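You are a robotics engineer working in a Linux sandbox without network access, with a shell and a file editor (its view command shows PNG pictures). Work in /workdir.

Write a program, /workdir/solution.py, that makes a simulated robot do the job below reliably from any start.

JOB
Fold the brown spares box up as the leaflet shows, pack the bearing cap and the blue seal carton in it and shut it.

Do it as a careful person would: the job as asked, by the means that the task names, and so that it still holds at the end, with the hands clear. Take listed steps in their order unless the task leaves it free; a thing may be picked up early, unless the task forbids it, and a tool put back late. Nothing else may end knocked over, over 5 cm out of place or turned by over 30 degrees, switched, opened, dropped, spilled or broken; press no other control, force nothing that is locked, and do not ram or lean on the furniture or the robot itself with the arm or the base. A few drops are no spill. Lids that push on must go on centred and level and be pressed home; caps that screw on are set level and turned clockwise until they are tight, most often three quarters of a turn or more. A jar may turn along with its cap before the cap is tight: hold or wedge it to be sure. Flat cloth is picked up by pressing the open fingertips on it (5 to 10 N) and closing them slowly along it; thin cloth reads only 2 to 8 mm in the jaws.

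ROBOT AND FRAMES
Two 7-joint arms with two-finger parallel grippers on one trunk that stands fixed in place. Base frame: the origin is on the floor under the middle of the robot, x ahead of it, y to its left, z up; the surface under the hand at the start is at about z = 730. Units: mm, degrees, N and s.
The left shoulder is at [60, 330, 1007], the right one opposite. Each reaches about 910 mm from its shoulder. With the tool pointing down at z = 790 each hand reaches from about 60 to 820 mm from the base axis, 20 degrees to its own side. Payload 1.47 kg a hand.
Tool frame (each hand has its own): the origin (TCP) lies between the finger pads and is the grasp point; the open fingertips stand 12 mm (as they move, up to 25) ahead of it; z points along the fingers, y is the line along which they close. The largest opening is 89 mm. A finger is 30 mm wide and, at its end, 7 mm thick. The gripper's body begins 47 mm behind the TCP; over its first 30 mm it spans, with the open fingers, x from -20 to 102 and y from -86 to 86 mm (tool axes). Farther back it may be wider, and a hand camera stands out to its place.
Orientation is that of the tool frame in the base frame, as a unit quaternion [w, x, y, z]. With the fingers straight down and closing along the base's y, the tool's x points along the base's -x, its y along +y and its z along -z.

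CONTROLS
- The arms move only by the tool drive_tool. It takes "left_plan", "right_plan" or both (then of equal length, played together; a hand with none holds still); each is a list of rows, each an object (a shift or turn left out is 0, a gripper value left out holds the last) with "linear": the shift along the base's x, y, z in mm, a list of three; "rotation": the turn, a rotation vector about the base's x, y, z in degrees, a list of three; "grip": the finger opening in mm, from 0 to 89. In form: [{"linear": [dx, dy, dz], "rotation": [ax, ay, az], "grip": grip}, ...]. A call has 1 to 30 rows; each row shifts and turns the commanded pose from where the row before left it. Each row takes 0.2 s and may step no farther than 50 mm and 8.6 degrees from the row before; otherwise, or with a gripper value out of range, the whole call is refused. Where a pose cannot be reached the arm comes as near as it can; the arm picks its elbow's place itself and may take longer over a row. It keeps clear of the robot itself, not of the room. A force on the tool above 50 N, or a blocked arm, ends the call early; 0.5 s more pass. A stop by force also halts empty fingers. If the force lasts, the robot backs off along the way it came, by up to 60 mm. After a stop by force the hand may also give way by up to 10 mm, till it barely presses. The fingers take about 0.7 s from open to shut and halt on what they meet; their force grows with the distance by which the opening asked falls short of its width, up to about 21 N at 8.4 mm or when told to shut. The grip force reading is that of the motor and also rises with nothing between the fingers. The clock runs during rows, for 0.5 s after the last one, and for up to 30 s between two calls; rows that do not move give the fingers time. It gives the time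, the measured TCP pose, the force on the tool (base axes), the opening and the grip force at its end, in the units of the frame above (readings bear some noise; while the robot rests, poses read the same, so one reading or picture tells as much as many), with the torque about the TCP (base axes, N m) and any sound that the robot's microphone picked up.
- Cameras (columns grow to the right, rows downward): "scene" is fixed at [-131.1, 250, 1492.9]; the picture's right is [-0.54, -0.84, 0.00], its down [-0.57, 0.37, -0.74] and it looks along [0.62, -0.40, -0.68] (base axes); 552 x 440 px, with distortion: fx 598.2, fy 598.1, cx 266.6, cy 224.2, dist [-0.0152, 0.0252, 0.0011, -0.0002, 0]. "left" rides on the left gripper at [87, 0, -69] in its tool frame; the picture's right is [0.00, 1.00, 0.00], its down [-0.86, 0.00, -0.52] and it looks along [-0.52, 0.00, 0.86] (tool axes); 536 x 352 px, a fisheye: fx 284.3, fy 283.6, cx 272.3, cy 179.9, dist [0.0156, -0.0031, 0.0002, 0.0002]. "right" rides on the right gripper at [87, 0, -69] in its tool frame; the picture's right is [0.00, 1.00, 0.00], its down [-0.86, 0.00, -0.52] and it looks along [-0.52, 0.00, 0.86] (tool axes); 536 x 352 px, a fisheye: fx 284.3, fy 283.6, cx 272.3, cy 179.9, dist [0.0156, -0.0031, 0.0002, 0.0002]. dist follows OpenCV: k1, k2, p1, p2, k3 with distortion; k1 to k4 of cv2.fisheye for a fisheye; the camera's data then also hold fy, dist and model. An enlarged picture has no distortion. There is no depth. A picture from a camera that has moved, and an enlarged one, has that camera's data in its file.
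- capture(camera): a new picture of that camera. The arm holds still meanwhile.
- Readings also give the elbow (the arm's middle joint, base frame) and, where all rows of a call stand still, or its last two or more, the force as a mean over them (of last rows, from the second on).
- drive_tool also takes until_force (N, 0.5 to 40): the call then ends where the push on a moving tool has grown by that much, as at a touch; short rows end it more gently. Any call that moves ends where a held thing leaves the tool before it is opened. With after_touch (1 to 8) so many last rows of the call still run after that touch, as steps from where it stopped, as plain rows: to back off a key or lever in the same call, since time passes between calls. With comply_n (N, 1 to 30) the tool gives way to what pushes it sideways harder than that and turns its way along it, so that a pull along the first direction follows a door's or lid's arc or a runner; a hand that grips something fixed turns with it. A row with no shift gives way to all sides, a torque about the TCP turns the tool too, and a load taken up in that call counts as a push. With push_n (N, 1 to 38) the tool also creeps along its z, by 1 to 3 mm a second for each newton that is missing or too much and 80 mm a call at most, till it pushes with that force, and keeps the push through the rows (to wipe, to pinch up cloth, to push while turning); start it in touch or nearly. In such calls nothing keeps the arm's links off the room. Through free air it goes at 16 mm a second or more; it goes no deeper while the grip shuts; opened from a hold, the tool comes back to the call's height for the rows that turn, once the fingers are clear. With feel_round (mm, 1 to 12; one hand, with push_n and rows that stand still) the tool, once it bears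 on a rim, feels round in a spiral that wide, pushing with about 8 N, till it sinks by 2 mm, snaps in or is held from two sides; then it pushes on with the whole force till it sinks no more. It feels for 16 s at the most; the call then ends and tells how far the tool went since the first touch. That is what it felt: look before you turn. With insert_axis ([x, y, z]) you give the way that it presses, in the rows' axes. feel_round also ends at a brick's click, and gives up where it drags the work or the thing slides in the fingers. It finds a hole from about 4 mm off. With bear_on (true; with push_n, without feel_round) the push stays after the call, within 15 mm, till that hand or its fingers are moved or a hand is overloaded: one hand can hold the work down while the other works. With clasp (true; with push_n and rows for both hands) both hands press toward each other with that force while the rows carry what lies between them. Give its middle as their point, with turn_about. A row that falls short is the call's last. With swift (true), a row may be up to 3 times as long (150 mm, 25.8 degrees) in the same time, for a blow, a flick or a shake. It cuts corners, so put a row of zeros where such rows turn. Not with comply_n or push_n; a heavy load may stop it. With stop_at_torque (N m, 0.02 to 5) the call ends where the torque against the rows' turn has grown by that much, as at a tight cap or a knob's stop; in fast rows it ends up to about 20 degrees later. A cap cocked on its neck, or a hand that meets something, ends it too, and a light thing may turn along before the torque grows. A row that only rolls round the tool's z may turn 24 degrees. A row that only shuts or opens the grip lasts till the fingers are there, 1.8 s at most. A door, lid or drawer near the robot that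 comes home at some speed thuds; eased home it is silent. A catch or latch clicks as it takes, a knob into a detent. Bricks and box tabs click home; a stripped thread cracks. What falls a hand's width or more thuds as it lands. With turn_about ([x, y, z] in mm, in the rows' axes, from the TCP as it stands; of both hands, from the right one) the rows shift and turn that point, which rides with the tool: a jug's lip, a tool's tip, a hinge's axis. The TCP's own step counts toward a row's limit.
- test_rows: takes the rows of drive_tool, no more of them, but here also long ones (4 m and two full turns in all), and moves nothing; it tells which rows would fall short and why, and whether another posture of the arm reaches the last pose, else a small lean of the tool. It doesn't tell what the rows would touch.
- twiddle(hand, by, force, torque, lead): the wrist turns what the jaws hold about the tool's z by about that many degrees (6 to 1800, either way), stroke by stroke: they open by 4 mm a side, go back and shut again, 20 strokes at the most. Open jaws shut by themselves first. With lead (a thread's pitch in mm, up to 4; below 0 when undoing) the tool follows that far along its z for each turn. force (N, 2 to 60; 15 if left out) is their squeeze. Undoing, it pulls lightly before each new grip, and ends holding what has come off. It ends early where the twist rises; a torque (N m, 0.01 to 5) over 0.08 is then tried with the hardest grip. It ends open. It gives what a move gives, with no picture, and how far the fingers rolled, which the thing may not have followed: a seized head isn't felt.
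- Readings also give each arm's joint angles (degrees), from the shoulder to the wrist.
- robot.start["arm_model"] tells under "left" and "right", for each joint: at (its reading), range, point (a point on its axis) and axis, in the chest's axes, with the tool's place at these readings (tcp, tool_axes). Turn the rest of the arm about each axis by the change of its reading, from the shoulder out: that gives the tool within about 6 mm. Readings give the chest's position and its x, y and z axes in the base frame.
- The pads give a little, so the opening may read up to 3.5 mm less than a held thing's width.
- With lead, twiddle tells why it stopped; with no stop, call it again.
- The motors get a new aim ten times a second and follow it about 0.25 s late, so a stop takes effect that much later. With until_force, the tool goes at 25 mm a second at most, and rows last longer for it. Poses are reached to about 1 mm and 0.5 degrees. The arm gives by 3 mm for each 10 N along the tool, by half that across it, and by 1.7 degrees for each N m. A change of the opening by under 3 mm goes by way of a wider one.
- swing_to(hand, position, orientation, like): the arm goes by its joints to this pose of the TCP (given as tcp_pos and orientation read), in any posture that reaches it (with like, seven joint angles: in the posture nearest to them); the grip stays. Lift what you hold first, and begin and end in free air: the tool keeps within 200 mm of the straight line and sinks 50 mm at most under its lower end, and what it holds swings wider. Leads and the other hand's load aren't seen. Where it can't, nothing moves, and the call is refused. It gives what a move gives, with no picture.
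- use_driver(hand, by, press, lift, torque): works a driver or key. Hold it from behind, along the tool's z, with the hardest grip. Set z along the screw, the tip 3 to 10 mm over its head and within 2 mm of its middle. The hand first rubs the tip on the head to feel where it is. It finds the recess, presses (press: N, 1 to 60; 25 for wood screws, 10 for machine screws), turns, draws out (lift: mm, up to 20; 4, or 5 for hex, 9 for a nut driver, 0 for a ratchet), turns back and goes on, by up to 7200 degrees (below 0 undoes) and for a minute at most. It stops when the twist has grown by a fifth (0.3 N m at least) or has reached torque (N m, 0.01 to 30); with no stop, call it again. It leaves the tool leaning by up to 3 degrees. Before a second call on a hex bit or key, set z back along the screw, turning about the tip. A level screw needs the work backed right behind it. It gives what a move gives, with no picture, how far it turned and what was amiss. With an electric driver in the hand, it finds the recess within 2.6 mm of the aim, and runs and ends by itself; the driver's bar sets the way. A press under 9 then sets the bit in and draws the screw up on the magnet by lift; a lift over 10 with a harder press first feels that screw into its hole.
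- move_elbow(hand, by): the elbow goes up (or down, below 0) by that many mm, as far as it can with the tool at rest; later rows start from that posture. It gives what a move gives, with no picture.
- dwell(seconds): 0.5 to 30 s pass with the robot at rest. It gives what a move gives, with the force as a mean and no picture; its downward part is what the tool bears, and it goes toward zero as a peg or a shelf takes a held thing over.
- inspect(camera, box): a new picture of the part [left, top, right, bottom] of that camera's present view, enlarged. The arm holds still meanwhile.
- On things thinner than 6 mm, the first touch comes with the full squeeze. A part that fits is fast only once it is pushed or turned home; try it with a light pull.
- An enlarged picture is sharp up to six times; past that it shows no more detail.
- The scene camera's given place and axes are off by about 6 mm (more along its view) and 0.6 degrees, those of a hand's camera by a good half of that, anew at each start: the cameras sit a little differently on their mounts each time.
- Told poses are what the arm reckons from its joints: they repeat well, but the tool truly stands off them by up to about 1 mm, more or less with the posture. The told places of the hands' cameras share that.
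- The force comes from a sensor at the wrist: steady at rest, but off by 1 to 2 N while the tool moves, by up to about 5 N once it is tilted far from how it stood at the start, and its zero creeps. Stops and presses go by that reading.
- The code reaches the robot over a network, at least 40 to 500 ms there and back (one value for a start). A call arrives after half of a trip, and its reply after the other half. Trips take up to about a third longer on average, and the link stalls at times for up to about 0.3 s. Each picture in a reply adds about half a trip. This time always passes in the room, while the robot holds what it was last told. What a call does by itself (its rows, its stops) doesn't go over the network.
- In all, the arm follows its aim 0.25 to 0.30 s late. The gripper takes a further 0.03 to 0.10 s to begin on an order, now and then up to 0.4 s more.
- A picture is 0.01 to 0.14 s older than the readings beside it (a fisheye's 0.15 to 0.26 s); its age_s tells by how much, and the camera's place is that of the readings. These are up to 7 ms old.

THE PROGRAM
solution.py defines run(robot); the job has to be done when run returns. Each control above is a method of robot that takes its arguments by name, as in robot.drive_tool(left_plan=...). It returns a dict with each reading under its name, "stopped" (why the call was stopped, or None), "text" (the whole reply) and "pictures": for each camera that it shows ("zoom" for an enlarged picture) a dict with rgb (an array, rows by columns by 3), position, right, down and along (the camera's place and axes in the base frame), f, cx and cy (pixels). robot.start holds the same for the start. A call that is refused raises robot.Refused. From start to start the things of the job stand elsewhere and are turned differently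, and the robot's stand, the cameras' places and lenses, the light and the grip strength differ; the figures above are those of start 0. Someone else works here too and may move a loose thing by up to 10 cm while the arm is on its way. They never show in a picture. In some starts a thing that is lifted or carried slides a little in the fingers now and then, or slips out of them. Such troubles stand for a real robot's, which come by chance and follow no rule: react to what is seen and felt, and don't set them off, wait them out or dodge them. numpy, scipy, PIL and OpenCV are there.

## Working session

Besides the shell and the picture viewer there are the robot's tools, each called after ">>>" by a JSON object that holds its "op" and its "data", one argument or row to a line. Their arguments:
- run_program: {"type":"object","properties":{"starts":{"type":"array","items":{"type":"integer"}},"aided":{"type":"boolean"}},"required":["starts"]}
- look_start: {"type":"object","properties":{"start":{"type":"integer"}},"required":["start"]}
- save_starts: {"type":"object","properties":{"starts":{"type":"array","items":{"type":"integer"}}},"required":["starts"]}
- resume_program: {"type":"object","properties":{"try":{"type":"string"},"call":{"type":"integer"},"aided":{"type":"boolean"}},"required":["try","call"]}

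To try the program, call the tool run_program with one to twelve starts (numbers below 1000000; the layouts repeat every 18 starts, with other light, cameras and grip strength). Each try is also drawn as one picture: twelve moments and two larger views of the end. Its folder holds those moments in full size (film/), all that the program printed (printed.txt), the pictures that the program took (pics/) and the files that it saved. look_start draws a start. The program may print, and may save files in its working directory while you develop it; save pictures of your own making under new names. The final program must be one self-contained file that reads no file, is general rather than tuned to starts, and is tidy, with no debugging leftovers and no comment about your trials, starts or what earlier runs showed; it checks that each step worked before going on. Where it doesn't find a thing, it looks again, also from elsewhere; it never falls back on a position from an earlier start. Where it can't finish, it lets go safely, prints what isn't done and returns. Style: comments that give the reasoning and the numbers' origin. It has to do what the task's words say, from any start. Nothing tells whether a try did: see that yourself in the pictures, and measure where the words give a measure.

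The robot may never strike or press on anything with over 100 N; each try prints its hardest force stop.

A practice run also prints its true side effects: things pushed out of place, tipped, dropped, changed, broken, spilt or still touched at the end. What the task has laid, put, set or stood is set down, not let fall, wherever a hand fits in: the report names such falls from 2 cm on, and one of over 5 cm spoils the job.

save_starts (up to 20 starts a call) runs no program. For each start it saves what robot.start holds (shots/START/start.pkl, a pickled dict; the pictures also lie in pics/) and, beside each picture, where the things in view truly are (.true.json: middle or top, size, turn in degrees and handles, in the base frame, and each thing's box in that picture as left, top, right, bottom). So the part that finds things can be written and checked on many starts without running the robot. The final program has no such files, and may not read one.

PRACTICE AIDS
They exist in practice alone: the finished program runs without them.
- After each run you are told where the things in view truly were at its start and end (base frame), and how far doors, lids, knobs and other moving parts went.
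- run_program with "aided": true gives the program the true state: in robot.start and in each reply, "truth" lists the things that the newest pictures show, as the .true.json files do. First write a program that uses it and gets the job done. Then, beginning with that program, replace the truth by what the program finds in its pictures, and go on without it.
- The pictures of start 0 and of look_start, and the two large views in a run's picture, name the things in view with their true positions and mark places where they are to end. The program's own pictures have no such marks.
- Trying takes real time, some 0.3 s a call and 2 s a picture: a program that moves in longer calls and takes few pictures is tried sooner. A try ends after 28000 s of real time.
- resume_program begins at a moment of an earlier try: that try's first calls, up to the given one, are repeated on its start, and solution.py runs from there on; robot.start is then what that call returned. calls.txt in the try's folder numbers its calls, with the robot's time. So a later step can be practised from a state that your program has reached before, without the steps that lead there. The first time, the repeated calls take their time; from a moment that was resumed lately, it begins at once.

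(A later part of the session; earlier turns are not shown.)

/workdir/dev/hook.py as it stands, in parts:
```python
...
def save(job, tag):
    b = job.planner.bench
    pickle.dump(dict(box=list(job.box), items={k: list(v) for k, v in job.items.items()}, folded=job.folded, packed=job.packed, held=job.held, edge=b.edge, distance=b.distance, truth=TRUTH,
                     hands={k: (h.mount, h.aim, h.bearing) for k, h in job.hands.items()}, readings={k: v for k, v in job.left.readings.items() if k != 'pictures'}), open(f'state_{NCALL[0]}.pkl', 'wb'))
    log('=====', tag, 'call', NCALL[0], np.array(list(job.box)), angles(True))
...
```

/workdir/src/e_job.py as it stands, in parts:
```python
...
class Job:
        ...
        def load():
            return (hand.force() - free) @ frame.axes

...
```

```bash
cd /workdir; cat dev/hook.py; cat dev/edit.py; cat dev/lg.sh
```

```text
# ======================= DEV HOOK (never in the final program) =======================
import os, pickle, builtins, traceback, time as _time
np.set_printoptions(precision=1, suppress=True, linewidth=250)
CFG = dict(CONFIG)
_log = open('log.txt', 'a'); _jl = open('joints.txt', 'a')
def log(*a): builtins.print(' '.join(' '.join(str(x) for x in a).split()), file=_log, flush=True)
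def print(*a):
    builtins.print(*a); log('PRINT', *a)
    if CFG.get('once') and str(a[0]).startswith('Trying'): raise Stop()
TRUTH = {}; NCALL = [CFG.get('call', 0)]; JOB = []
SHORT={'left side':'Ls','right side':'Rs','left front ear':'LF','right front ear':'RF','left back ear':'LB','right back ear':'RB','front wall':'fw','wall top':'wt','inner wall':'iw','back wall':'bw','lid':'lid','left lid wing':'Lw','right lid wing':'Rw','lid flap':'fl'}
def take(r):
    for t in r.get('truth') or []: TRUTH[t['name'].replace('brown spares box ', '')] = dict(t, n=NCALL[0])
def trueframe():
    if 'brown spares box' not in TRUTH: return None
    n = TRUTH['brown spares box']['n']; t = {k: v for k, v in TRUTH.items() if v['n'] == n}
    ref = {'right side': (-101.5, 0), 'left side': (101.5, 0), 'front wall': (0, 86.6), 'back wall': (0, -86.6)}
    if abs(t.get('back wall', {'now': 9})['now']) < 2:
        ref['lid'] = (0, -137.5)
        if abs(t.get('lid', {'now': 9})['now']) < 2: ref.update({'lid flap': (0, -300.6), 'left lid wing': (97, -219.2), 'right lid wing': (-97, -219.2)})
    A = np.array([(0, 0)] + [ref[k] for k in ref if k in t], float); Q = np.array([t['brown spares box']['centre'][:2]] + [t[k]['pivot'][:2] for k in ref if k in t], float)
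    a = A - A.mean(0); q = Q - Q.mean(0)
    ang = np.degrees(np.arctan2((a[:, 0] * q[:, 1] - a[:, 1] * q[:, 0]).sum(), (a * q).sum())) if len(A) > 3 else wrap(t['brown spares box']['yaw'] + 180)
    return Frame(*(Q.mean(0) - about_z(ang)[:2, :2] @ A.mean(0)), ang)
def err(f, t=None):
    t = t or trueframe()
    return None if t is None or f is None else np.r_[t.local(f.origin)[:2], wrap(f.yaw - t.yaw)]
LAST = {}
def angles(all=False):
    out = [(v, round(TRUTH[k]['now'])) for k, v in SHORT.items() if k in TRUTH]
    s = ' '.join(f"{v}={n}" for v, n in out if (abs(n) > 1.5 if all else abs(n - LAST.get(v, 0)) >= 1))
    LAST.update(out); return s
_call = Hand.call
def call(self, control, **a):
    try: r = _call(self, control, **a)
    except self.robot.Refused as e: log('REFUSED', control, str(e)[:200]); raise
    NCALL[0] += 1; take(r); job = JOB[0]; box = job.box or WORLD
    builtins.print(NCALL[0], control, self.name[0], np.round(r[self.name + '_joint angles']).astype(int) if self.name + '_joint angles' in r else '', file=_jl, flush=True)
    odd = {k: r[k] for k in r if 'reach' in k or 'short' in k or 'sound' in k or 'hear' in k or 'micro' in k}
    if control != 'capture' and (control != 'dwell' or a['seconds'] > .6):
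        f = [x.name for x in traceback.extract_stack()[:-1] if x.name not in ('move', 'shift', 'call', 'wrapped')]
        o = job.left if self is job.right else job.right
        why = r['stopped'] and ('T' if 'as was asked' in r['stopped'] else 'STOP ' + r['stopped'][:90])
        log(f"{NCALL[0]} {r['clock']:.0f}s", '.'.join(f[-2:]), self.name[0], self.at(box, [0, 0, tip_z(self.opening())]), 'F', self.force() @ box.axes, f'g{self.opening()}',
            'o', np.round(o.force() @ box.axes).astype(int), '|', angles(), '|', err(job.box), why or '', odd or '',
            np.round(r[self.name + '_joint angles']).astype(int) if any('reach' in k or 'short' in k for k in odd) else '')
    return r
Hand.call = call
_look = Hand.look; LOOKS = []
def look(self):
    v = _look(self); job = JOB[0]; t = trueframe()
    LOOKS.append(dict(call=NCALL[0], hand=self.name, picture=v.picture, mount=self.mount, true=t and list(t), guess=job.box and list(job.box), folded=list(job.folded), held=job.held,
                      truth={k: dict(x) for k, x in TRUTH.items()}, by=[x.name for x in traceback.extract_stack()[-4:-1]]))
    pickle.dump(LOOKS[-1], open(f'look_{NCALL[0]:04d}.pkl', 'wb'))
    return v
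Hand.look = look
if CFG.get('truebox'):
    _fit = fit_box
    def fit_box(view, guess, lines, reach=14):
        if JOB[0].planner is None: return _fit(view, guess, lines, reach)
        if lines:
            f, n = _fit(view, guess, lines, reach); log('  fit', err(f), n)
        return trueframe(), np.array([20, 20])
_locate = Job.locate
def locate(self, hand, *a):
    v = _locate(self, hand, *a); log('  located', np.array(list(self.box)), 'err', err(self.box)); return v
Job.locate = locate
_fi = find_item
def find_item(views, name, near=None):
    f = _fi(views, name, near); t = TRUTH.get('blue seal carton' if name == 'seal carton' else name)
    t = t and Frame(*t['centre'][:2], t['yaw']); e = t and err(f, t)
    if e is not None: P = 180 if name == 'bearing cap' else 90; e[2] = (e[2] + P / 2) % P - P / 2
    log('  item', name, f and np.array(list(f)), 'err', e)
    return t if CFG.get('trueitems') and t else f
find_item.__name__ = 'find_item'
class Stop(Exception): pass
def save(job, tag):
    b = job.planner.bench
    pickle.dump(dict(box=list(job.box), items={k: list(v) for k, v in job.items.items()}, folded=job.folded, packed=job.packed, held=job.held, edge=b.edge, distance=b.distance, truth=TRUTH,
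                     hands={k: (h.mount, h.aim, h.bearing) for k, h in job.hands.items()}, readings={k: v for k, v in job.left.readings.items() if k != 'pictures'}), open(f'state_{NCALL[0]}.pkl', 'wb'))
    log('=====', tag, 'call', NCALL[0], np.array(list(job.box)), angles(True))
for _n in ('make_ready', 'pack_all', 'shut_lid'):
    def wrapped(self, *a, _f=getattr(Job, _n), _n=_n):
        save(self, (_n, a and a[0][0], a and round(self.planner.suits(self.box, a[0][0]))))
        if CFG.get('stop') in (_n, a and a[0][0]): raise Stop()
        return _f(self, *a)
    setattr(Job, _n, wrapped)
_pack = Job.pack_all
def pack_all(self):
    if not CFG.get('nopack'): return _pack(self)
    self.let_go(); self.stand_by(self.right)
Job.pack_all = pack_all
_survey = Job.survey
def survey(self):
    if 'call' not in CFG:
        _survey(self); log('mounts', self.left.mount, self.right.mount, 'err', err(self.box), 'edge', self.planner.bench.edge * [1, 1000]); return
    s = pickle.load(open(f"/workdir/runs/{CFG['try']}/state_{CFG['call']}.pkl", 'rb'))
    self.box = Frame(*s['box']); self.items = {k: Frame(*v) for k, v in s['items'].items()}; self.folded, self.packed, self.held = s['folded'], s['packed'], s['held']
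    b = Bench.__new__(Bench); b.edge, b.distance = s['edge'], s['distance']; self.planner = Planner(b, self.items); TRUTH.update(s['truth'])
    for k, h in self.hands.items(): h.mount, h.aim, h.bearing = s['hands'][k]
Job.survey = survey
_init = Job.__init__
def init(self, robot):
    if 'resume' in CFG and robot.start['clock'] > 0:
        st = lambda t: pickle.load(open(f"/workdir/runs/{t[0]}/state_{t[1]}.pkl", 'rb'))
        t = min(CFG['resume'], key=lambda t: abs(st(t)['readings']['clock'] - robot.start['clock']))
        CFG['try'], CFG['call'] = t[:2]; NCALL[0] = t[1]
        if len(t) > 2: CFG.update(t[2])
    BENDS.update(CFG.get('bends', {}))
    if 'call' in CFG and 'left_tcp_pos' not in robot.start:
        robot.start.update(pickle.load(open(f"/workdir/runs/{CFG['try']}/state_{CFG['call']}.pkl", 'rb'))['readings'])
    if 'arm_model' not in robot.start: robot.start['arm_model'] = pickle.load(open('/workdir/shots/0/start.pkl', 'rb'))['arm_model']
    _init(self, robot); JOB.append(self); take(robot.start)
Job.__init__ = init
_run = run
def run(robot):
    try: _run(robot)
    except Stop: pass
    except Exception: log(traceback.format_exc()); raise
    log('END', angles(True))
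def sub(p, pairs):
    s=open(p).read()
    for a,b in pairs:
        if isinstance(a,tuple):
            i=s.index(a[0]); j=s.index(a[1],i); s=s[:i]+b+s[j:]
        else:
            assert s.count(a)==1,(a,s.count(a)); s=s.replace(a,b)
    open(p,'w').write(s)
#!/bin/bash
# lg.sh run from to : compact log between two patterns
sed -n "/$2/,/$3/p" /workdir/runs/$1*/log.txt | grep -v "right_sides\|stand_by\|^fit\|^located" | sed 's/fold\.//; s/do_all\.//; s/roll_front_wall/rfw/; s/curl_front_wall/curl/; s/lay_inner_wall/lay/; s/STOP stopped in/STOP/; s/ \+/ /g; s/\[ /[/g; s/\(left\|right\) hand out of reach, approached as far as the arm can/OOR/' | cut -c1-${4:-150}
```

```bash
cd /workdir && sed -n 225,275p src/e_job.py
```

```text
            sag = bench - 1 + load()[2] / 3 - hand.at(frame, first)[2]
            roll = [(7.5, y0, rolled, first), (7.5, y0, panel.rotation(-13, 6.2, 0), first),
                    (7.5, y1, panel.rotation(-13, 6.2, -4.5), level), (12, y1, panel.rotation(-13, 10.2, -4.5), level)]
            way = [frame.pose([met + squeeze + z * z / 2 / radius, y, bench + z + sag], rotation, spot)
                   for z, y, rotation, spot in roll]
            way += [swept(a) for a in [np.degrees(19 / radius)] + [15, 20] * chain + [30, 40]]
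            hand.move(way, step=2.5, spin=4)
            if np.hypot(load()[0], load()[2]) > 2:  # the crease pushes back with 3 to 7 N
                return swept, load
            hand.move([at(edge - 6, 30)])
        raise Trouble('the panel did not come up')

    def fold_panel(self, step, attempt, furthest, seconds):
        """A crease keeps only about 0.6 of its bend, so the panel goes over well past upright."""
        panel = PANELS[step]
        hand, aim = self.hands[panel.hand], furthest + 4
        swept, load = self.scoop(panel, panel.length, attempt)
        hand.move([swept(a, np.interp(a, [50, 120], [SCOOP_OPENING, 25])) for a in np.linspace(48, aim, 17)])
        for _ in range(4):                          # the arm gives under the load: make that up
            hand.wait(1)
            x, _, z = hand.at(panel.frame(self.box), panel.corner(0, hand.opening()))
            short = furthest - np.degrees(np.arctan2(z - PIVOT_Z - CARD / 2, -x))
            if short < 2:
                break
            if short > 25:
                raise Trouble('the arm could not follow the panel')
            aim += short
            hand.move([swept(aim, 25)])
        hand.wait(seconds)
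        if np.hypot(load()[0], load()[2]) < 1.5:
            raise Trouble('the panel slid off the finger')
        # The jaws open on the way back, or the inner finger would pull the panel out again.
        hand.move([swept(a, np.interp(a, [70, 120], [42, 25])) for a in np.linspace(aim, 62, 10)[1:]])
        hand.rise(110)

    def fold_ears(self, hand, end):
        """Sweep both ears of one end inward with the shut fingers, 36 mm from their creases."""
        rotation = tool(EAR_CAMERA * end)
        axes = rotation[:2, :2]
        for side in (-1, 1):
            def at(angle, gap=0, z=14):
                along = np.array([-side * sind(angle), end * cosd(angle)])
                out = np.array([side * cosd(angle), end * sind(angle)])
                corner = axes @ (np.clip(2.5 * out @ axes, -1, 1) * [16, 13])      # half the shut fingers' section
                p = [103 * side, EAR_Y * end] + 36 * along + (CARD / 2 + gap) * out + corner
                return self.box.pose([*p, z], rotation, TIPS, 0)

            hand.move([at(-40, 8, 100), at(-40, 8)], step=30)      # an ear splays out by up to 25 degrees
            hand.move([at(a) for a in np.linspace(-40, 160, 17)])
            pressed = hand.wait(2)
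            hand.move([at(a) for a in np.linspace(160, 85, 6)] + [at(85, 0, 100)])
```

```bash
cd /workdir && cat src/b_vision.py
```

```text
# ---------------------------------------------------------------------------------------------
# Seeing
# ---------------------------------------------------------------------------------------------
class View:
    """A picture of a hand's camera.  `mount` corrects the told camera: shift (mm), turn (deg).

    Colours are log ratios to that of the bench and the card, which fill most of every picture and
    are much alike.  That takes out the camera's brightness and colour cast."""

    def __init__(self, picture, mount=np.zeros(6)):
        self.picture, self.mount = picture, mount
        log = np.log(picture['rgb'].astype(np.float32) + 4)
        warm = log[..., 0] - log[..., 2] > 0.25
        bright = log[..., 1] > np.percentile(log[..., 1], 75) - 0.5
        self.log = log - np.median(log[warm & bright], 0)

    def camera(self, mount=None):
        mount = self.mount if mount is None else mount
        axes = np.array([self.picture[k] for k in ('right', 'down', 'along')], float).T
        return np.array(self.picture['position']) + axes @ mount[:3], axes @ turn(mount[3:])

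    def pixels(self, points, mount=None):
        position, axes = self.camera(mount)
        d = (points - position) @ axes
        radius = np.maximum(np.hypot(d[..., 0], d[..., 1]), 1e-9)
        angle = np.arctan2(radius, d[..., 2])
        scale = angle * np.polyval([*self.picture['dist'][::-1], 1], angle ** 2) / radius
        return np.stack([self.picture['f'] * scale * d[..., 0] + self.picture['cx'],
                         self.picture['fy'] * scale * d[..., 1] + self.picture['cy']], -1)

    def sample(self, points):
        """Log colours at these points of the room; NaN outside the picture."""
        uv = self.pixels(points).astype(np.float32).reshape(points.shape[0], -1, 2)
        out = cv2.remap(self.log, uv[..., 0], uv[..., 1], cv2.INTER_LINEAR,
                        borderMode=cv2.BORDER_CONSTANT, borderValue=(np.nan,) * 3)
        return out.reshape(points.shape)


def grid(frame, xs, ys, z):
    x, y = np.meshgrid(xs, ys, indexing='ij')
    return frame.point(np.stack([x, y, np.full(x.shape, float(z))], -1))


def brown(log):
    """Card or bench.  Shaded card is up to 1.25 darker, the fingers 1.6 or more; grey is 0.45 less warm."""
    with np.errstate(invalid='ignore'):
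        return (log[..., 0] - log[..., 2] > -0.2) & (log[..., 1] > -1.42)


# A crease is a dark line about 5 mm wide; the two of the rolled wall merge to one of 12 mm.
# Each entry: the part whose folding hides it, its two ends and its width.
CREASES = [('back', (-38, -WALL_Y), (38, -WALL_Y), 5), ('back', (-95, LID_Y), (95, LID_Y), 5),
           ('flap', (-90, FLAP_Y), (90, FLAP_Y), 5),
           ('front', (-34, WALL_Y), (34, WALL_Y), 5),
           ('front', (-98, (ROLL_Y + INNER_Y) / 2), (98, (ROLL_Y + INNER_Y) / 2), 12)]
for _s in (1, -1):
    CREASES += [(('side', _s), (_s * SIDE_X, -78), (_s * SIDE_X, 78), 5),
                (('side', _s), (_s * 110, EAR_Y), (_s * 150, EAR_Y), 5),
                (('side', _s), (_s * 110, -EAR_Y), (_s * 150, -EAR_Y), 5),
                (('ears', 1), (_s * 81, WALL_Y), (_s * 99, WALL_Y), 5),
                (('ears', -1), (_s * 42, -WALL_Y), (_s * 99, -WALL_Y), 5),
                (('wing', _s), (_s * WING_X, -294), (_s * WING_X, -146), 5)]


# A standing panel is darker than what lies flat, and its foot stays put however far it leans.
# Each entry: the part whose folding raises it, the foot's two ends and the panel's thickness.
FEET = [('front', (-95, 83.4), (95, 83.4), 9.6), ('flap', (-88, FLAP_Y), (88, FLAP_Y), CARD)]
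for _s in (1, -1):
    FEET += [(('side', _s), (_s * SIDE_X, -72), (_s * SIDE_X, 72), CARD),
             (('wing', _s), (_s * WING_X, -275), (_s * WING_X, -155), CARD),
             ('front', (_s * 66, -EAR_Y), (_s * 96, -EAR_Y), CARD)]


def box_lines(folded):
    """The lines on the bench by which the box is found at this stage: (end, end, width, is a foot)."""
    lines = ([(a, b, width, False) for part, a, b, width in CREASES if part not in folded]
             + [(a, b, width, True) for part, a, b, width in FEET if part in folded])
    return [line for line in lines if 'back' not in folded or line[0][1] > -WALL_Y]


def search_box(views, lines, middle, half, yaws):
    """Coarse pose of the box within `half` of a place: the best match of its lines in top views."""
    step, best = 2.0, (-np.inf, None)
    line = np.arange(-half - 360, half + 360, step)
    tops = []
    for view in views:
        log = view.sample(grid(WORLD, middle.x + line, middle.y + line, CARD))
        known = ndimage.binary_erosion(brown(log), iterations=3)
        tops.append((np.nan_to_num(log.mean(-1)), known.astype(np.float32), view.camera()[0]))
    for yaw in yaws:
        frame = Frame(middle.x, middle.y, yaw)
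        warp = cv2.getRotationMatrix2D((len(line) / 2,) * 2, -yaw, 1)
        maps, count = np.zeros((2, 2, len(line), len(line)), np.float32), 0     # crease or foot, and its axis
        for grey, known, camera in tops:
            grey, known = (cv2.warpAffine(a, warp, a.shape) for a in (grey, known))
            count = count + known
            for axis in (0, 1):
                smooth = cv2.blur(cv2.GaussianBlur(grey, (0, 0), 1.0), (5, 1) if axis == 0 else (1, 5))
                before, after = np.roll(smooth, 4, axis), np.roll(smooth, -4, axis)
                away = np.expand_dims(np.sign(line - frame.local(camera)[axis]), 1 - axis)
                maps[0, axis] += known * np.clip((before + after) / 2 - smooth - np.abs(before - after) / 4, -0.06, 0.06)
                maps[1, axis] += known * np.clip(away * (np.roll(smooth, 1, axis) - np.roll(smooth, -1, axis)) / 3, -0.06, 0.06)
        maps /= np.maximum(count, 1)
        score = 0
        for a, b, _, foot in lines:
            n, axis = int(np.hypot(b[0] - a[0], b[1] - a[1]) / step), int(a[0] != b[0])
            total = cv2.boxFilter(maps[int(foot), axis], -1, (n, 1) if axis == 0 else (1, n), normalize=False)
            score = score + np.roll(total, [-int(round((p + q) / 2 / step)) for p, q in zip(a, b)], (0, 1))
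        score[np.hypot(*np.meshgrid(line, line)) > half] = -np.inf
        i, j = np.unravel_index(np.argmax(score), score.shape)
        if score[i, j] > best[0]:
            best = (score[i, j], frame.child(line[i], line[j]))
    return best


class Sighting:
    """Short pieces of the box's lines, with how strongly a view shows each at offsets across it."""

    STEP = 0.5

    def __init__(self, view, frame, lines, reach):
        self.view, self.frame = view, frame
        self.offsets = np.arange(-reach - 14, reach + 14.1, self.STEP)
        middles, normals, responses = [], [], []
        for a, b, width, foot in lines:
            a, b = np.array([*a, CARD]), np.array([*b, CARD])
            length = np.linalg.norm(b - a)
            along = (b - a) / length
            normal = np.array([-along[1], along[0], 0])
            normal *= np.copysign(1, (a - frame.local(view.camera()[0])) @ normal)      # away from the camera
            a -= foot * width / 2 * normal
            count = max(1, round(length / 26))
            for t in (np.arange(count) + 0.5) * length / count:
                run = np.linspace(-0.5, 0.5, 20) * length / count
                patch = a + (t + run)[:, None, None] * along + self.offsets[:, None] * normal
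                middles.append(a + t * along)
                normals.append(normal)
                responses.append(self._response(view.sample(frame.point(patch)), width, foot))
        self.middles, self.normals, self.responses = np.array(middles), np.array(normals), np.array(responses)

    def _response(self, log, width, foot):
        """Depth of a dark line of this width, or for a foot the step to dark, which is 3 times as strong."""
        grey = np.nan_to_num(log.mean(-1)).mean(0)
        gap = round((1.5 if foot else width / 2 + 3.5) / self.STEP)
        smooth = ndimage.gaussian_filter1d(grey, (0.7 if foot else width / 4) / self.STEP)
        before, after = np.roll(smooth, gap), np.roll(smooth, -gap)
        step = before - after
        if foot:                                    # less the slope of the soft shadow in front of it
            strength = (step - np.maximum(np.roll(step, 4 * gap), 0)) / 3
        else:
            strength = (before + after) / 2 - smooth - np.abs(step) / 4
        clear = ndimage.minimum_filter1d(brown(log).mean(0) > 0.6, 2 * gap + 5, mode='constant')
        return np.where(clear, strength, 0)

    def across(self, dx, dy, dyaw):
        """Each piece's offset if the box stood moved by this much."""
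        dx, dy, a = (np.asarray(v, float)[..., None] for v in (dx, dy, np.radians(dyaw)))
        x, y = self.middles[:, 0], self.middles[:, 1]
        return (dx - a * y) * self.normals[:, 0] + (dy + a * x) * self.normals[:, 1]

    def best_shift(self, reach):
        """The pose within reach that puts most pieces on a line; single strong lines count little."""
        line = np.arange(-reach, reach + 0.1, 1.0)
        dx, dy, dyaw = np.meshgrid(line, line, np.linspace(-1, 1, 21) * reach / 4, indexing='ij')
        index = np.rint((self.across(dx, dy, dyaw) - self.offsets[0]) / self.STEP).astype(int)
        index = np.clip(index, 0, len(self.offsets) - 1)
        score = np.tanh(np.maximum(self.responses, 0) / 0.08)[np.arange(len(self.middles)), index].sum(-1)
        best = np.unravel_index(np.argmax(score), score.shape)
        return self.frame.child(dx[best], dy[best], dyaw[best])

    def marks(self):
        """For the pieces seen within 3 mm of their place: the ray (camera axes), the piece and its normal."""
        near = np.abs(self.offsets) <= 3
        peaks = np.argmax(self.responses[:, near], 1)
        seen = (self.responses[:, near].max(1) > 0.03) & (peaks > 0) & (peaks < near.sum() - 1)
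        points = self.frame.point(self.middles + self.offsets[near][peaks][:, None] * self.normals)
        position, axes = self.view.camera()
        return ((points - position) @ axes)[seen], self.middles[seen], self.normals[seen]


def mark_errors(view, marks, frame, mount=None):
    """How far across its line each mark's ray meets the box (mm)."""
    rays, middles, normals = marks
    position, axes = view.camera(mount)
    rays = rays @ axes.T
    hits = position + rays * ((BENCH_Z + middles[:, 2] - position[2]) / rays[:, 2])[:, None]
    return ((frame.local(hits) - middles) * normals).sum(1)


def fit_box(view, guess, lines, reach=14):
    """The box's pose near `guess`, and the number of pieces that agree with it in x and in y."""
    frame = Sighting(view, guess, lines, reach).best_shift(reach)
    for _ in range(2):
        marks = Sighting(view, frame, lines, 3).marks()
        start = np.array(list(frame))
        # The weak pull toward the start only settles directions in which no line was seen.
        errors = lambda p: np.r_[mark_errors(view, marks, Frame(*p)), 0.05 * (p - start)]
        frame = Frame(*least_squares(errors, start, loss='cauchy', f_scale=0.8).x)
    agree = np.abs(mark_errors(view, marks, frame)) < 1.5
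    return frame, np.abs(marks[2][agree, :2]).sum(0)


def calibrate(views, guess, lines):
    """Fit the flat blank and the mounts of both cameras together.  views: {hand: [View, ...]}."""
    marks = [(k, view, Sighting(view, fit_box(view, guess, lines)[0], lines, 3).marks())
             for k, hand in enumerate(views) for view in views[hand]]
    spread = np.tile([2.5, 2.5, 2.5, 0.35, 0.35, 0.35], len(views))     # the stated mounting errors

    def errors(p):
        return np.concatenate([mark_errors(view, m, Frame(*p[:3]), p[3 + 6 * k:9 + 6 * k])
                               for k, view, m in marks] + [p[3:] / spread])

    p = least_squares(errors, np.r_[list(guess), np.zeros(len(spread))], loss='soft_l1').x
    return Frame(*p[:3]), {hand: p[3 + 6 * k:9 + 6 * k] for k, hand in enumerate(views)}


def tints(log):
    """Redness, yellowness and brightness."""
    d = cv2.GaussianBlur(log, (3, 3), 0)
    return d[..., 0] - d[..., 1], d[..., 1] - d[..., 2], d[..., 1]


class Bench:
    """The bench's front edge, and how far each place on it is from anything that stands there."""

    STEP = 3.0
    XS, YS = np.arange(100, 950, STEP), np.arange(-800, 560, STEP)

    def __init__(self, views, items):
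        bare = np.zeros((len(self.XS), len(self.YS)), bool)
        for view in views:
            red, yellow, light = tints(view.sample(grid(WORLD, self.XS, self.YS, 0)))
            with np.errstate(invalid='ignore'):
                bare |= (np.abs(red) < 0.1) & (np.abs(yellow) < 0.13) & (light > -0.5)
        labels, _ = ndimage.label(ndimage.binary_opening(bare, iterations=2))
        bare = labels == np.argmax(np.bincount(labels[labels > 0]))
        # The blank may overhang and the fingers hide stretches, hence a fit that ignores outliers.
        seen = bare.any(0)
        first, ys = self.XS[bare.argmax(0)[seen]] - self.STEP / 2, self.YS[seen]
        self.edge = least_squares(lambda p: p[0] + p[1] * ys - first, [np.median(first), 0],
                                  loss='cauchy', f_scale=3).x
        points = grid(WORLD, self.XS, self.YS, 0)
        taken = ~bare & (self.support(points) > 12)
        for item in items:                          # these may be moved, so they are kept apart
            taken &= np.linalg.norm(points - item.origin, axis=-1) > 52
        self.distance = ndimage.distance_transform_edt(~ndimage.binary_opening(taken)) * self.STEP

    def support(self, points):
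        """How far points lie behind the front edge."""
        return points[..., 0] - self.edge[0] - self.edge[1] * points[..., 1]

    def room(self, points):
        i = np.clip(np.rint((points[..., 0] - self.XS[0]) / self.STEP), 0, len(self.XS) - 1).astype(int)
        j = np.clip(np.rint((points[..., 1] - self.YS[0]) / self.STEP), 0, len(self.YS) - 1).astype(int)
        return self.distance[i, j]


# Length, width and height of the two items.
ITEMS = {'bearing cap': (80, 24, 24), 'seal carton': (45, 45, 22)}


def item_blobs(view, name, near):
    """Blobs of the item's colour that lie on bare bench or card, each with how ill it fits its shape."""
    length, width, height = ITEMS[name]
    step, xs, ys = 1.2, np.arange(150, 900, 1.2), np.arange(-750, 520, 1.2)
    if near is not None:
        step, xs, ys = 0.7, near.x + np.arange(-160, 160, 0.7), near.y + np.arange(-160, 160, 0.7)
    # Halfway up, the sides that show beyond the top leave the outline's middle where it is.
    log = view.sample(grid(WORLD, xs, ys, height / 2))
    red, yellow, light = tints(log)
    with np.errstate(invalid='ignore'):
        bare = (np.abs(red + yellow) < 0.25) & (light > -1.2)
        if name == 'seal carton':                   # blue is 1.15 less warm than card, grey 0.5
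            mask = (red + yellow < -0.8) & (light > -1.3)
        else:
            mask = (np.abs(red + yellow + 0.5) < 0.25) & (light > -0.9)
    size = np.ones((round(4 / step),) * 2)
    mask = ndimage.binary_closing(mask, size, iterations=2)
    mask = ndimage.binary_opening(ndimage.binary_fill_holes(mask), size, iterations=2)
    for contour in cv2.findContours(mask.astype(np.uint8), cv2.RETR_EXTERNAL, cv2.CHAIN_APPROX_NONE)[0]:
        (j, i), (a, b), angle = cv2.minAreaRect(contour)
        fill = cv2.contourArea(contour) / max(a * b, 1)
        misfit = max(abs(max(a, b) * step - length - 3) / 16, abs(min(a, b) * step - width - 4) / 14, (1 - fill) / 0.4)
        if misfit < 1:
            ring = np.zeros(mask.shape, np.uint8)
            cv2.polylines(ring, [cv2.boxPoints(((j, i), (a + 16 / step, b + 16 / step), angle)).astype(np.int32)], True, 1)
            blob = Frame(xs[0] + i * step, ys[0] + j * step, 90 - angle if a > b else -angle)
            x, y, z = blob.local(view.camera()[0])
            slant = np.hypot(x, y) / z              # seen flatter than 45 degrees, tall things mimic the items
            if bare[ring > 0].mean() > 0.6 and slant < 1:
                yield misfit + slant / 2, blob


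def find_item(views, name, near=None):
    """The item's frame (x along its length), or None."""
    blobs = [blob for view in views for blob in item_blobs(view, name, near)]
    return min(blobs, key=lambda blob: blob[0])[1] if blobs else None
```

```bash
cd /workdir && cat src/c_plan.py; nproc; ls runs | tail -20; ls runs/053_start14 | tail -30
```

```text
# ---------------------------------------------------------------------------------------------
# Where the box should stand for a step
# ---------------------------------------------------------------------------------------------
SCOOP_OPENING = 75.0            # at this opening a pad's lower corner is the finger's lowest point
SCOOP_LEAN = 20.0               # the pad leans back by this much so that the edge rides on it
EAR_CAMERA = 65.0               # the camera's azimuth at the ears: off the holder and off the wrist's stop
HOLD_LEAN = 24.0                # a holding hand leans out of the working hand's way


class Panel:
    """A flat panel to be scooped up.  Its own frame lies on its crease, -x toward its free edge."""

    def __init__(self, hand, crease, outward, length, along, camera, room):
        self.hand, self.crease, self.yaw, self.length = hand, crease, outward - 180, length
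        self.along = along      # where along the edge it is taken
        self.camera = camera    # the hand's camera is on the +y (1) or -y (-1) side of that frame
        self.room = room        # what the hand needs beyond the edge

    def frame(self, box):
        return box.child(*self.crease, self.yaw)

    def rotation(self, roll, lean, yaw=0):
        """Jaws across the edge: rolled along it, leaning back from it and turned about the vertical."""
        return about_z(yaw * self.camera) @ turn([0, -lean, 0]) @ tool(90 * self.camera, roll, -90 * self.camera)

    def corner(self, x, opening=SCOOP_OPENING):
        """A lower corner of the outer finger's pad, in the tool frame."""
        return np.array([x, -self.camera * opening / 2, tip_z(opening) - 0.5])


# The working hand's camera always points away from the holding hand.
PANELS = {'front': Panel('left', (0, INNER_Y), 90, FRONT_EDGE - INNER_Y, 0, 1, 30),
          'flap': Panel('right', (0, FLAP_Y), -90, FLAP_Y - FLAP_EDGE, 0, -1, 30)}
for _s in (1, -1):
    PANELS['side', _s] = Panel('right', (_s * SIDE_X, 0), 90 - 90 * _s, SIDE_EDGE - SIDE_X, 45 * _s, _s, 45)
    PANELS['wing', _s] = Panel('right', (_s * WING_X, -228), 90 - 90 * _s, WING_EDGE - WING_X, 12 * _s, _s, 45)

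# Hand, place, lean's azimuth and force of the fingertips that hold the card down.  At a friction
# of 0.5, 28 N holds against a scoop's 8 N; raising the lid pulls with 3 N at most.
HOLDS = {'base front': ('left', (0, 55), 110, 28), 'base back': ('right', (0, -35), -90, 28),
         'lid': ('left', (0, -163), 95, 28), 'base middle': ('left', (0, 30), 95, 18)}
TIPS = np.array([0, 0, 25.])
HEEL = np.array([PAD_HALF, 0, 24.5])            # the corner of the shut tips that a leaning hand presses with

# Where each item is set down: clear of where the wings and the flap go in, with room for a finger
# between the two.  They lie askew, in line with the left arm, which leaves its wrist unturned.
PLACES = {'bearing cap': (-40, -12), 'seal carton': (36, 10)}
PLACE_AZIMUTH = -45.0


def holding_tool(name):
    hand, _, toward, _ = HOLDS[name]
    return tool(90 if hand == 'left' else -90, HOLD_LEAN, toward)


def outline(folded):
    """Points round the card that still lies flat, and round the tray."""
    rings = [[(-105, 90), (105, 90), (105, -138), (99, -303), (-99, -303), (-105, -138), (-105, 90)]]
    if 'front' not in folded:
        rings.append([(-104, 90), (-100, 198), (100, 198), (104, 90)])
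    if 'flap' not in folded:
        rings.append([(-93, -303), (-81, -345), (81, -345), (93, -303)])
    for s in (1, -1):
        wide = 112 if ('side', s) in folded else SIDE_EDGE
        rings.append([(s * wide, EAR_Y), (s * wide, -EAR_Y)])
        for end in (1, -1):
            if ('ears', end) not in folded:         # on a standing side an ear splays out
                rings.append([(s * wide, end * EAR_Y), (s * max(wide, 128), end * 138), (s * 104, end * EAR_END)])
        if ('wing', s) not in folded:
            rings.append([(s * 99, -144), (s * 141, -185), (s * 141, -277), (s * 99, -294)])
    return np.concatenate([np.linspace(a, b, 1 + int(np.hypot(a[0] - b[0], a[1] - b[1]) / 20), endpoint=False)
                           for ring in rings for a, b in zip(ring, ring[1:])])


class Needs:
    """What a step asks of the box's place, all in the box frame."""

    def __init__(self):
        self.poses = []         # (hand, TCP, rotation) that must be in reach
        self.supported = [(x, y) for x in (-95, 95) for y in (-80, 80)]     # points over the bench
        self.free = []          # (x, y, radius) that must be clear

    def reach(self, hand, p, rotation, spot=TIPS, frame=WORLD):
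        tcp, rotation, _ = frame.pose(p, rotation, spot)
        self.poses.append((hand, tcp - WORLD.origin, rotation))

    def hold(self, name):
        hand, place, _, _ = HOLDS[name]
        for z in (CARD, 110):
            self.reach(hand, [*place, z], holding_tool(name), HEEL)

    def scoop(self, name):
        panel = PANELS[name]
        frame, edge, y = panel.frame(WORLD), -panel.length, panel.along
        for x, z, roll, lean, yaw in ((edge - 8, 0, 5, 3, 4), (edge - 8, 110, 5, 3, 4),
                                      (edge + 12, 15, -13, SCOOP_LEAN, -4), (-22, 38, 0, SCOOP_LEAN, 0),
                                      (42, 15, 0, 0, 0)):
            self.reach(panel.hand, [x, y, z], panel.rotation(roll, lean, yaw), panel.corner(0), frame)
        self.supported += [frame.point([edge - 8, y + d, 0])[:2] for d in (-PAD_HALF, PAD_HALF)]
        self.free += [(*frame.point([edge, y + d, 0])[:2], panel.room) for d in (-PAD_HALF, PAD_HALF)]


def split(step):
    """A step's kind and sign: far (1) or near (-1) for sides and wings, front (1) or back for ears."""
    return step if isinstance(step, tuple) else (step, 0)


def hold_for(step):
    if step in (('ears', 1), 'front'):
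        return 'base back'
    return {'flap': 'lid', 'wing': 'lid', 'back': 'base middle'}.get(split(step)[0], 'base front')


def needs_of(step):
    needs = Needs()
    kind, s = split(step)
    if kind != 'handle':
        needs.hold(hold_for(step))
    if kind == 'handle':                            # a standing side, pinched to slide the box
        for z in (20, 110):
            needs.reach('right', (103 * s, -20, z), tool(-90))
    elif kind == 'side':
        needs.scoop(step)
    elif kind == 'ears':
        for x in (1, -1):
            for p in ((148 * x, 90 * s, 14), (148 * x, 90 * s, 100), (90 * x, 135 * s, 14), (70 * x, 50 * s, 14)):
                needs.reach('left' if s > 0 else 'right', p, tool(EAR_CAMERA * s))
            needs.free += [(148 * x, 90 * s, 28), (120 * x, 135 * s, 24)]
    elif kind == 'front':
        needs.scoop(step)
        needs.reach('left', (0, 45, 50), tool(0, -5, 90))
    elif kind in ('flap', 'wing'):
        needs.scoop(step)
        needs.supported += [(x, y) for x in (-80, 80) for y in (-145, -285)]
    else:                                           # raising the lid, packing and shutting
        needs.reach('right', (0, -300, 14), tool(0))
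        needs.reach('right', (0, -345, 8), tool(0, 35, -90))
        needs.reach('right', (0, 25, 52), tool(0, 10, -90))
        needs.reach('right', (0, -90, 190), tool(0, 10, -90))
        needs.supported.append((0, -345))
        needs.free.append((0, -350, 30))
        for place in PLACES.values():
            needs.reach('left', (*place, 90), tool(PLACE_AZIMUTH, -6, PLACE_AZIMUTH))
        needs.reach('left', (0, 74, 110), tool(90, 20, 90))
    return needs


def wrist_distance(hand, tcp, fingers):
    """From the shoulder to the wrist's centre, which lies beside the tool's axis, toward the shoulder."""
    d = tcp - WRIST_BACK * fingers - SHOULDER[hand]
    along = (d * fingers).sum(-1)
    across = np.sqrt(np.maximum((d * d).sum(-1) - along ** 2, 0))
    return np.hypot(across - WRIST_OFFSET, along)


def wrist_roll(hand, tcp, rotation):
    """The camera's azimuth counted from straight away from the shoulder: the last joint's angle."""
    d = tcp - WRIST_BACK * rotation[..., 2] - SHOULDER[hand]
    return wrap(np.degrees(np.arctan2(rotation[..., 1, 0], rotation[..., 0, 0]) - np.arctan2(d[..., 1], d[..., 0])))


def reach_margin(hand, tcp, rotation):
    """mm to spare: the elbow works between 135 and 649 mm, the last joint up to 175 degrees.  Near
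    the body the outward elbow uses up 30 of those."""
    distance = wrist_distance(hand, tcp, rotation[..., 2])
    roll = np.interp(distance, [230, 330], [135, 163]) - np.abs(wrist_roll(hand, tcp, rotation))
    return np.minimum(np.minimum(632 - distance, distance - 160), 2 * roll)


class Planner:
    """Rates poses of the box (rows of x, y, yaw) by the mm they leave to spare."""

    ENOUGH, AMPLE = 0.0, 12.0

    def __init__(self, bench, items):
        self.bench, self.items = bench, items

    @staticmethod
    def _placed(poses, p):
        c, s = cosd(poses[:, 2]), sind(poses[:, 2])
        return np.stack([poses[:, 0] + c * p[0] - s * p[1], poses[:, 1] + s * p[0] + c * p[1],
                         np.full(len(poses), BENCH_Z + (p[2] if len(p) > 2 else 0))], -1)

    def room(self, points, beside_items=0, but=None):
        """How far these points are from anything but the box."""
        room = self.bench.room(points)
        for name, item in self.items.items():
            if name != but:
                over = np.maximum(np.abs(item.local(points)[:, :2]) - np.array(ITEMS[name][:2]) / 2, 0)
                room = np.minimum(room, np.hypot(*over.T) + beside_items)
        return room

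    def _gaps(self, poses, folded):
        return np.array([self.room(self._placed(poses, p)) for p in outline(folded)])

    def margin(self, poses, needs):
        turns = Rotation.from_euler('z', poses[:, 2:], degrees=True).as_matrix()
        margins = [reach_margin(hand, self._placed(poses, p), turns @ r) for hand, p, r in needs.poses]
        margins += [self.bench.support(self._placed(poses, p)) - 3 for p in needs.supported]
        # The items are lower than the finger's linkage, so only the finger itself needs room there.
        margins += [self.room(self._placed(poses, (x, y)), max(0, r - 24)) - r for x, y, r in needs.free]
        return np.min(margins, 0)

    def suits(self, box, step):
        return self.margin(np.array([list(box)]), needs_of(step))[0]

    def better_place(self, box, folded, steps, side):
        """A pose that suits the first of the steps and as many after it as can be, and to which the
        box can slide straight without touching anything, held by this side."""
        here = np.array(list(box))
        poses = np.stack(np.meshgrid(here[0] + np.arange(-160, 161, 8), here[1] + np.arange(-160, 321, 10),
                                     np.arange(-30, 31, 3), indexing='ij'), -1).reshape(-1, 3)
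        spare = np.minimum(self.margin(poses, needs_of(('handle', side))), self.margin(poses, needs_of(steps[0])))
        poses, spare = poses[spare > -25], spare[spare > -25]
        # No point of the outline may come nearer to anything than 8 mm, or than it already is.
        least = np.minimum(self._gaps(here[None], folded) - 2, 8)
        for t in np.linspace(1, 1 / 16, 16):        # steps shorter than an item is wide
            clear = (self._gaps(here + t * (poses - here), folded) >= least).all(0)
            poses, spare = poses[clear], spare[clear]
        if not len(poses):
            return None
        for step in steps[1:]:
            also = np.minimum(spare, self.margin(poses, needs_of(step)))
            good = also >= self.ENOUGH + 6          # the card creeps a few mm with each fold
            if not good.any():
                break
            poses, spare = poses[good], also[good]
        way = np.hypot(*(poses - here)[:, :2].T) + 2 * np.abs(poses[:, 2] - here[2])
        return Frame(*poses[np.argmax(np.minimum(spare, 2 * self.AMPLE) - 0.03 * way)])


2
045_start16
046_start13
047_start13
048_start13
048_start16
048_start2
048_start6
049_start6
050_start13
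051_start16
052_start0
052_start13
052_start16
052_start6
053_start11
053_start14
053_start2
053_start8
054_start2
055_start2
look_0131.pkl
look_0181.pkl
look_0197.pkl
look_0213.pkl
look_0239.pkl
look_0256.pkl
look_0260.pkl
look_0264.pkl
look_0278.pkl
look_0281.pkl
look_0285.pkl
look_0289.pkl
look_0303.pkl
look_0306.pkl
look_0332.pkl
look_0335.pkl
pics
printed.txt
solution.py
state_127.pkl
state_169.pkl
state_194.pkl
state_210.pkl
state_226.pkl
state_250.pkl
state_30.pkl
state_303.pkl
state_56.pkl
state_72.pkl
state_88.pkl
```

```bash
cd /workdir && sed -n 275,292p src/e_job.py; python3 -c "
import pickle,glob,numpy as np
from PIL import Image
rows=[]
for r in ('053_start14','053_start11'):
    fs=sorted(glob.glob(f'runs/{r}/look_*.pkl'))[-3:]
    rows.append(np.hstack([pickle.load(open(f,'rb'))['picture']['rgb'] for f in fs]))
w=min(r.shape[1] for r in rows)
Image.fromarray(np.vstack([r[:,:w] for r in rows])).save('tmp/shut.png')
"; dev/lg.sh 053_start14 "===== ('shut_lid" END 170
```

```text
            hand.move([at(a) for a in np.linspace(160, 85, 6)] + [at(85, 0, 100)])
            push = (pressed - hand.wait(1)) @ self.box.axes @ [-side, 0, 0]
            print('ear', round(push, 2))

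    def right_sides(self):
        """Folding the ears leans the sides out again; stand them up so the front wall clears the ears."""
        rotation = tool(EAR_CAMERA)
        half = np.abs(rotation[0, :2]) @ [PAD_HALF, 12]
        for side in (1, -1):
            def at(gap, z):
                return self.box.pose([side * (SIDE_X + half + gap), 60, z], rotation, TIPS, 0)

            self.left.move([at(28, 100), at(28, 38)], step=30)
            self.left.move([at(-1.5, 38), at(14, 38)], step=8)
            self.left.move([at(21, 100)])

    def pad(self, finger, y, z, lean, opening):
        """The tip of the outer (1) or the inner (-1) finger at this place, the jaws across the front wall."""
===== ('shut_lid', (), ()) call 303 [476. -133.2 3.9] Ls=90 Rs=89 LF=90 RF=90 LB=90 RB=86 fw=90 wt=81 iw=98 bw=35 lid=12 Lw=93 Rw=93 fl=78
304 627s locate.hover l [-0.2 109.1 150.7] F [-0.5 0. 0.7] g0.0 o [0 0 1] | | [0.5 0.9 0.5]
307 631s shut_lid l [-0.3 88.2 61. ] F [-0.2 0.4 0.1] g0.0 o [0 0 1] | | [0.5 0.8 0.4]
308 633s bear_down.touch l [0.3 87.6 52.5] F [0.2 0.4 1. ] g0.0 o [0 0 0] | | [0.6 1.2 0.2] T
309 635s shut_lid.bear_down l [0.1 86.5 52.2] F [-2.1 2.7 11.7] g0.0 o [0 0 0] | RF=91 | [0.4 1.2 0.2]
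310 637s shut_lid.bear_down l [0.4 87.3 52.1] F [-1. 1.8 12.5] g0.0 o [0 0 0] | RF=90 | [0.2 1.2 0.4]
311 640s shut_lid.hover r [-0.5 -308.6 229.9] F [-0.6 0.1 0.9] g0.0 o [-1 1 11] | | [0.2 1.2 0.4]
312 643s shut_lid r [-0. -98.3 190.4] F [0.3 -1.4 0.2] g0.0 o [0 0 10] | bw=75 lid=21 | [0.2 1.2 0.4]
313 645s shut_lid r [-0.1 -19.4 147.6] F [0.4 -1. 0.9] g0.0 o [-1 1 12] | bw=90 lid=37 | [0.2 1.2 0.4]
314 646s shut_lid r [-0.3 -5.9 127.7] F [0. -0.8 1.1] g0.0 o [-1 1 12] | lid=48 | [0.2 1.2 0.4]
315 648s shut_lid.rise l [-1.2 89.1 67.5] F [0.2 0.5 0.5] g0.0 o [0 -1 1] | | [0.2 1.2 0.4]
316 649s shut_lid l [-0.3 124.5 63.1] F [0.2 0.3 0.5] g0.0 o [0 0 1] | | [0.2 1.2 0.4]
317 650s shut_lid r [-0.4 17.6 90.5] F [0.6 -0.6 1.6] g0.0 o [0 0 1] | lid=70 | [0.2 -0.6 0.2]
318 652s shut_lid l [-0.2 83.8 62.9] F [-0.4 1.5 0.1] g0.0 o [1 -1 2] | fl=109 | [0.2 -0.6 0.2]
319 654s shut_lid r [0.2 21.1 78.5] F [-0.4 -2.2 4.3] g0.0 o [0 3 1] | lid=76 fl=112 | [-0.3 0.2 0.2]
320 655s shut_lid l [0.4 113.7 63.1] F [0.2 0.3 0.5] g0.0 o [0 -1 1] | lid=77 fl=97 | [-0.3 0.2 0.2]
324 664s shut_lid r [0.2 24.2 60.3] F [0. -0.9 1.7] g0.0 o [0 0 1] | lid=86 fl=93 | [-0.3 0.2 0.2]
325 666s shut_lid r [0.1 24.8 49.5] F [0.3 -0. 2.2] g0.0 o [0 0 1] | Rs=90 lid=92 fl=88 | [-0.3 0.2 0.2] T
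326 670s shut_lid.wait r [0.1 24.7 49.5] F [0.1 0.1 2.3] g0.0 o [0 0 1] | | [-0.3 0.2 0.2]
327 672s shut_lid r [-0.3 15.3 91.5] F [0.2 -0.5 0.5] g0.0 o [0 0 1] | bw=88 | [-0.3 0.2 0.2]
330 677s shut_lid.hover l [0.1 110.9 150.1] F [0.2 0.4 0.7] g0.0 o [0 0 0] | | [-0.3 0.2 0.2]
333 683s shut_lid.hover l [-22.5 62.3 186.1] F [0.2 0.3 0.8] g88.8 o [0 -1 0] | RB=89 | [-0.3 0.2 0.2]
PRINT The box is folded, packed and shut.
END Ls=90 Rs=90 LF=90 RF=90 LB=90 RB=89 fw=90 wt=81 iw=98 bw=88 lid=92 Lw=93 Rw=93 fl=88
```

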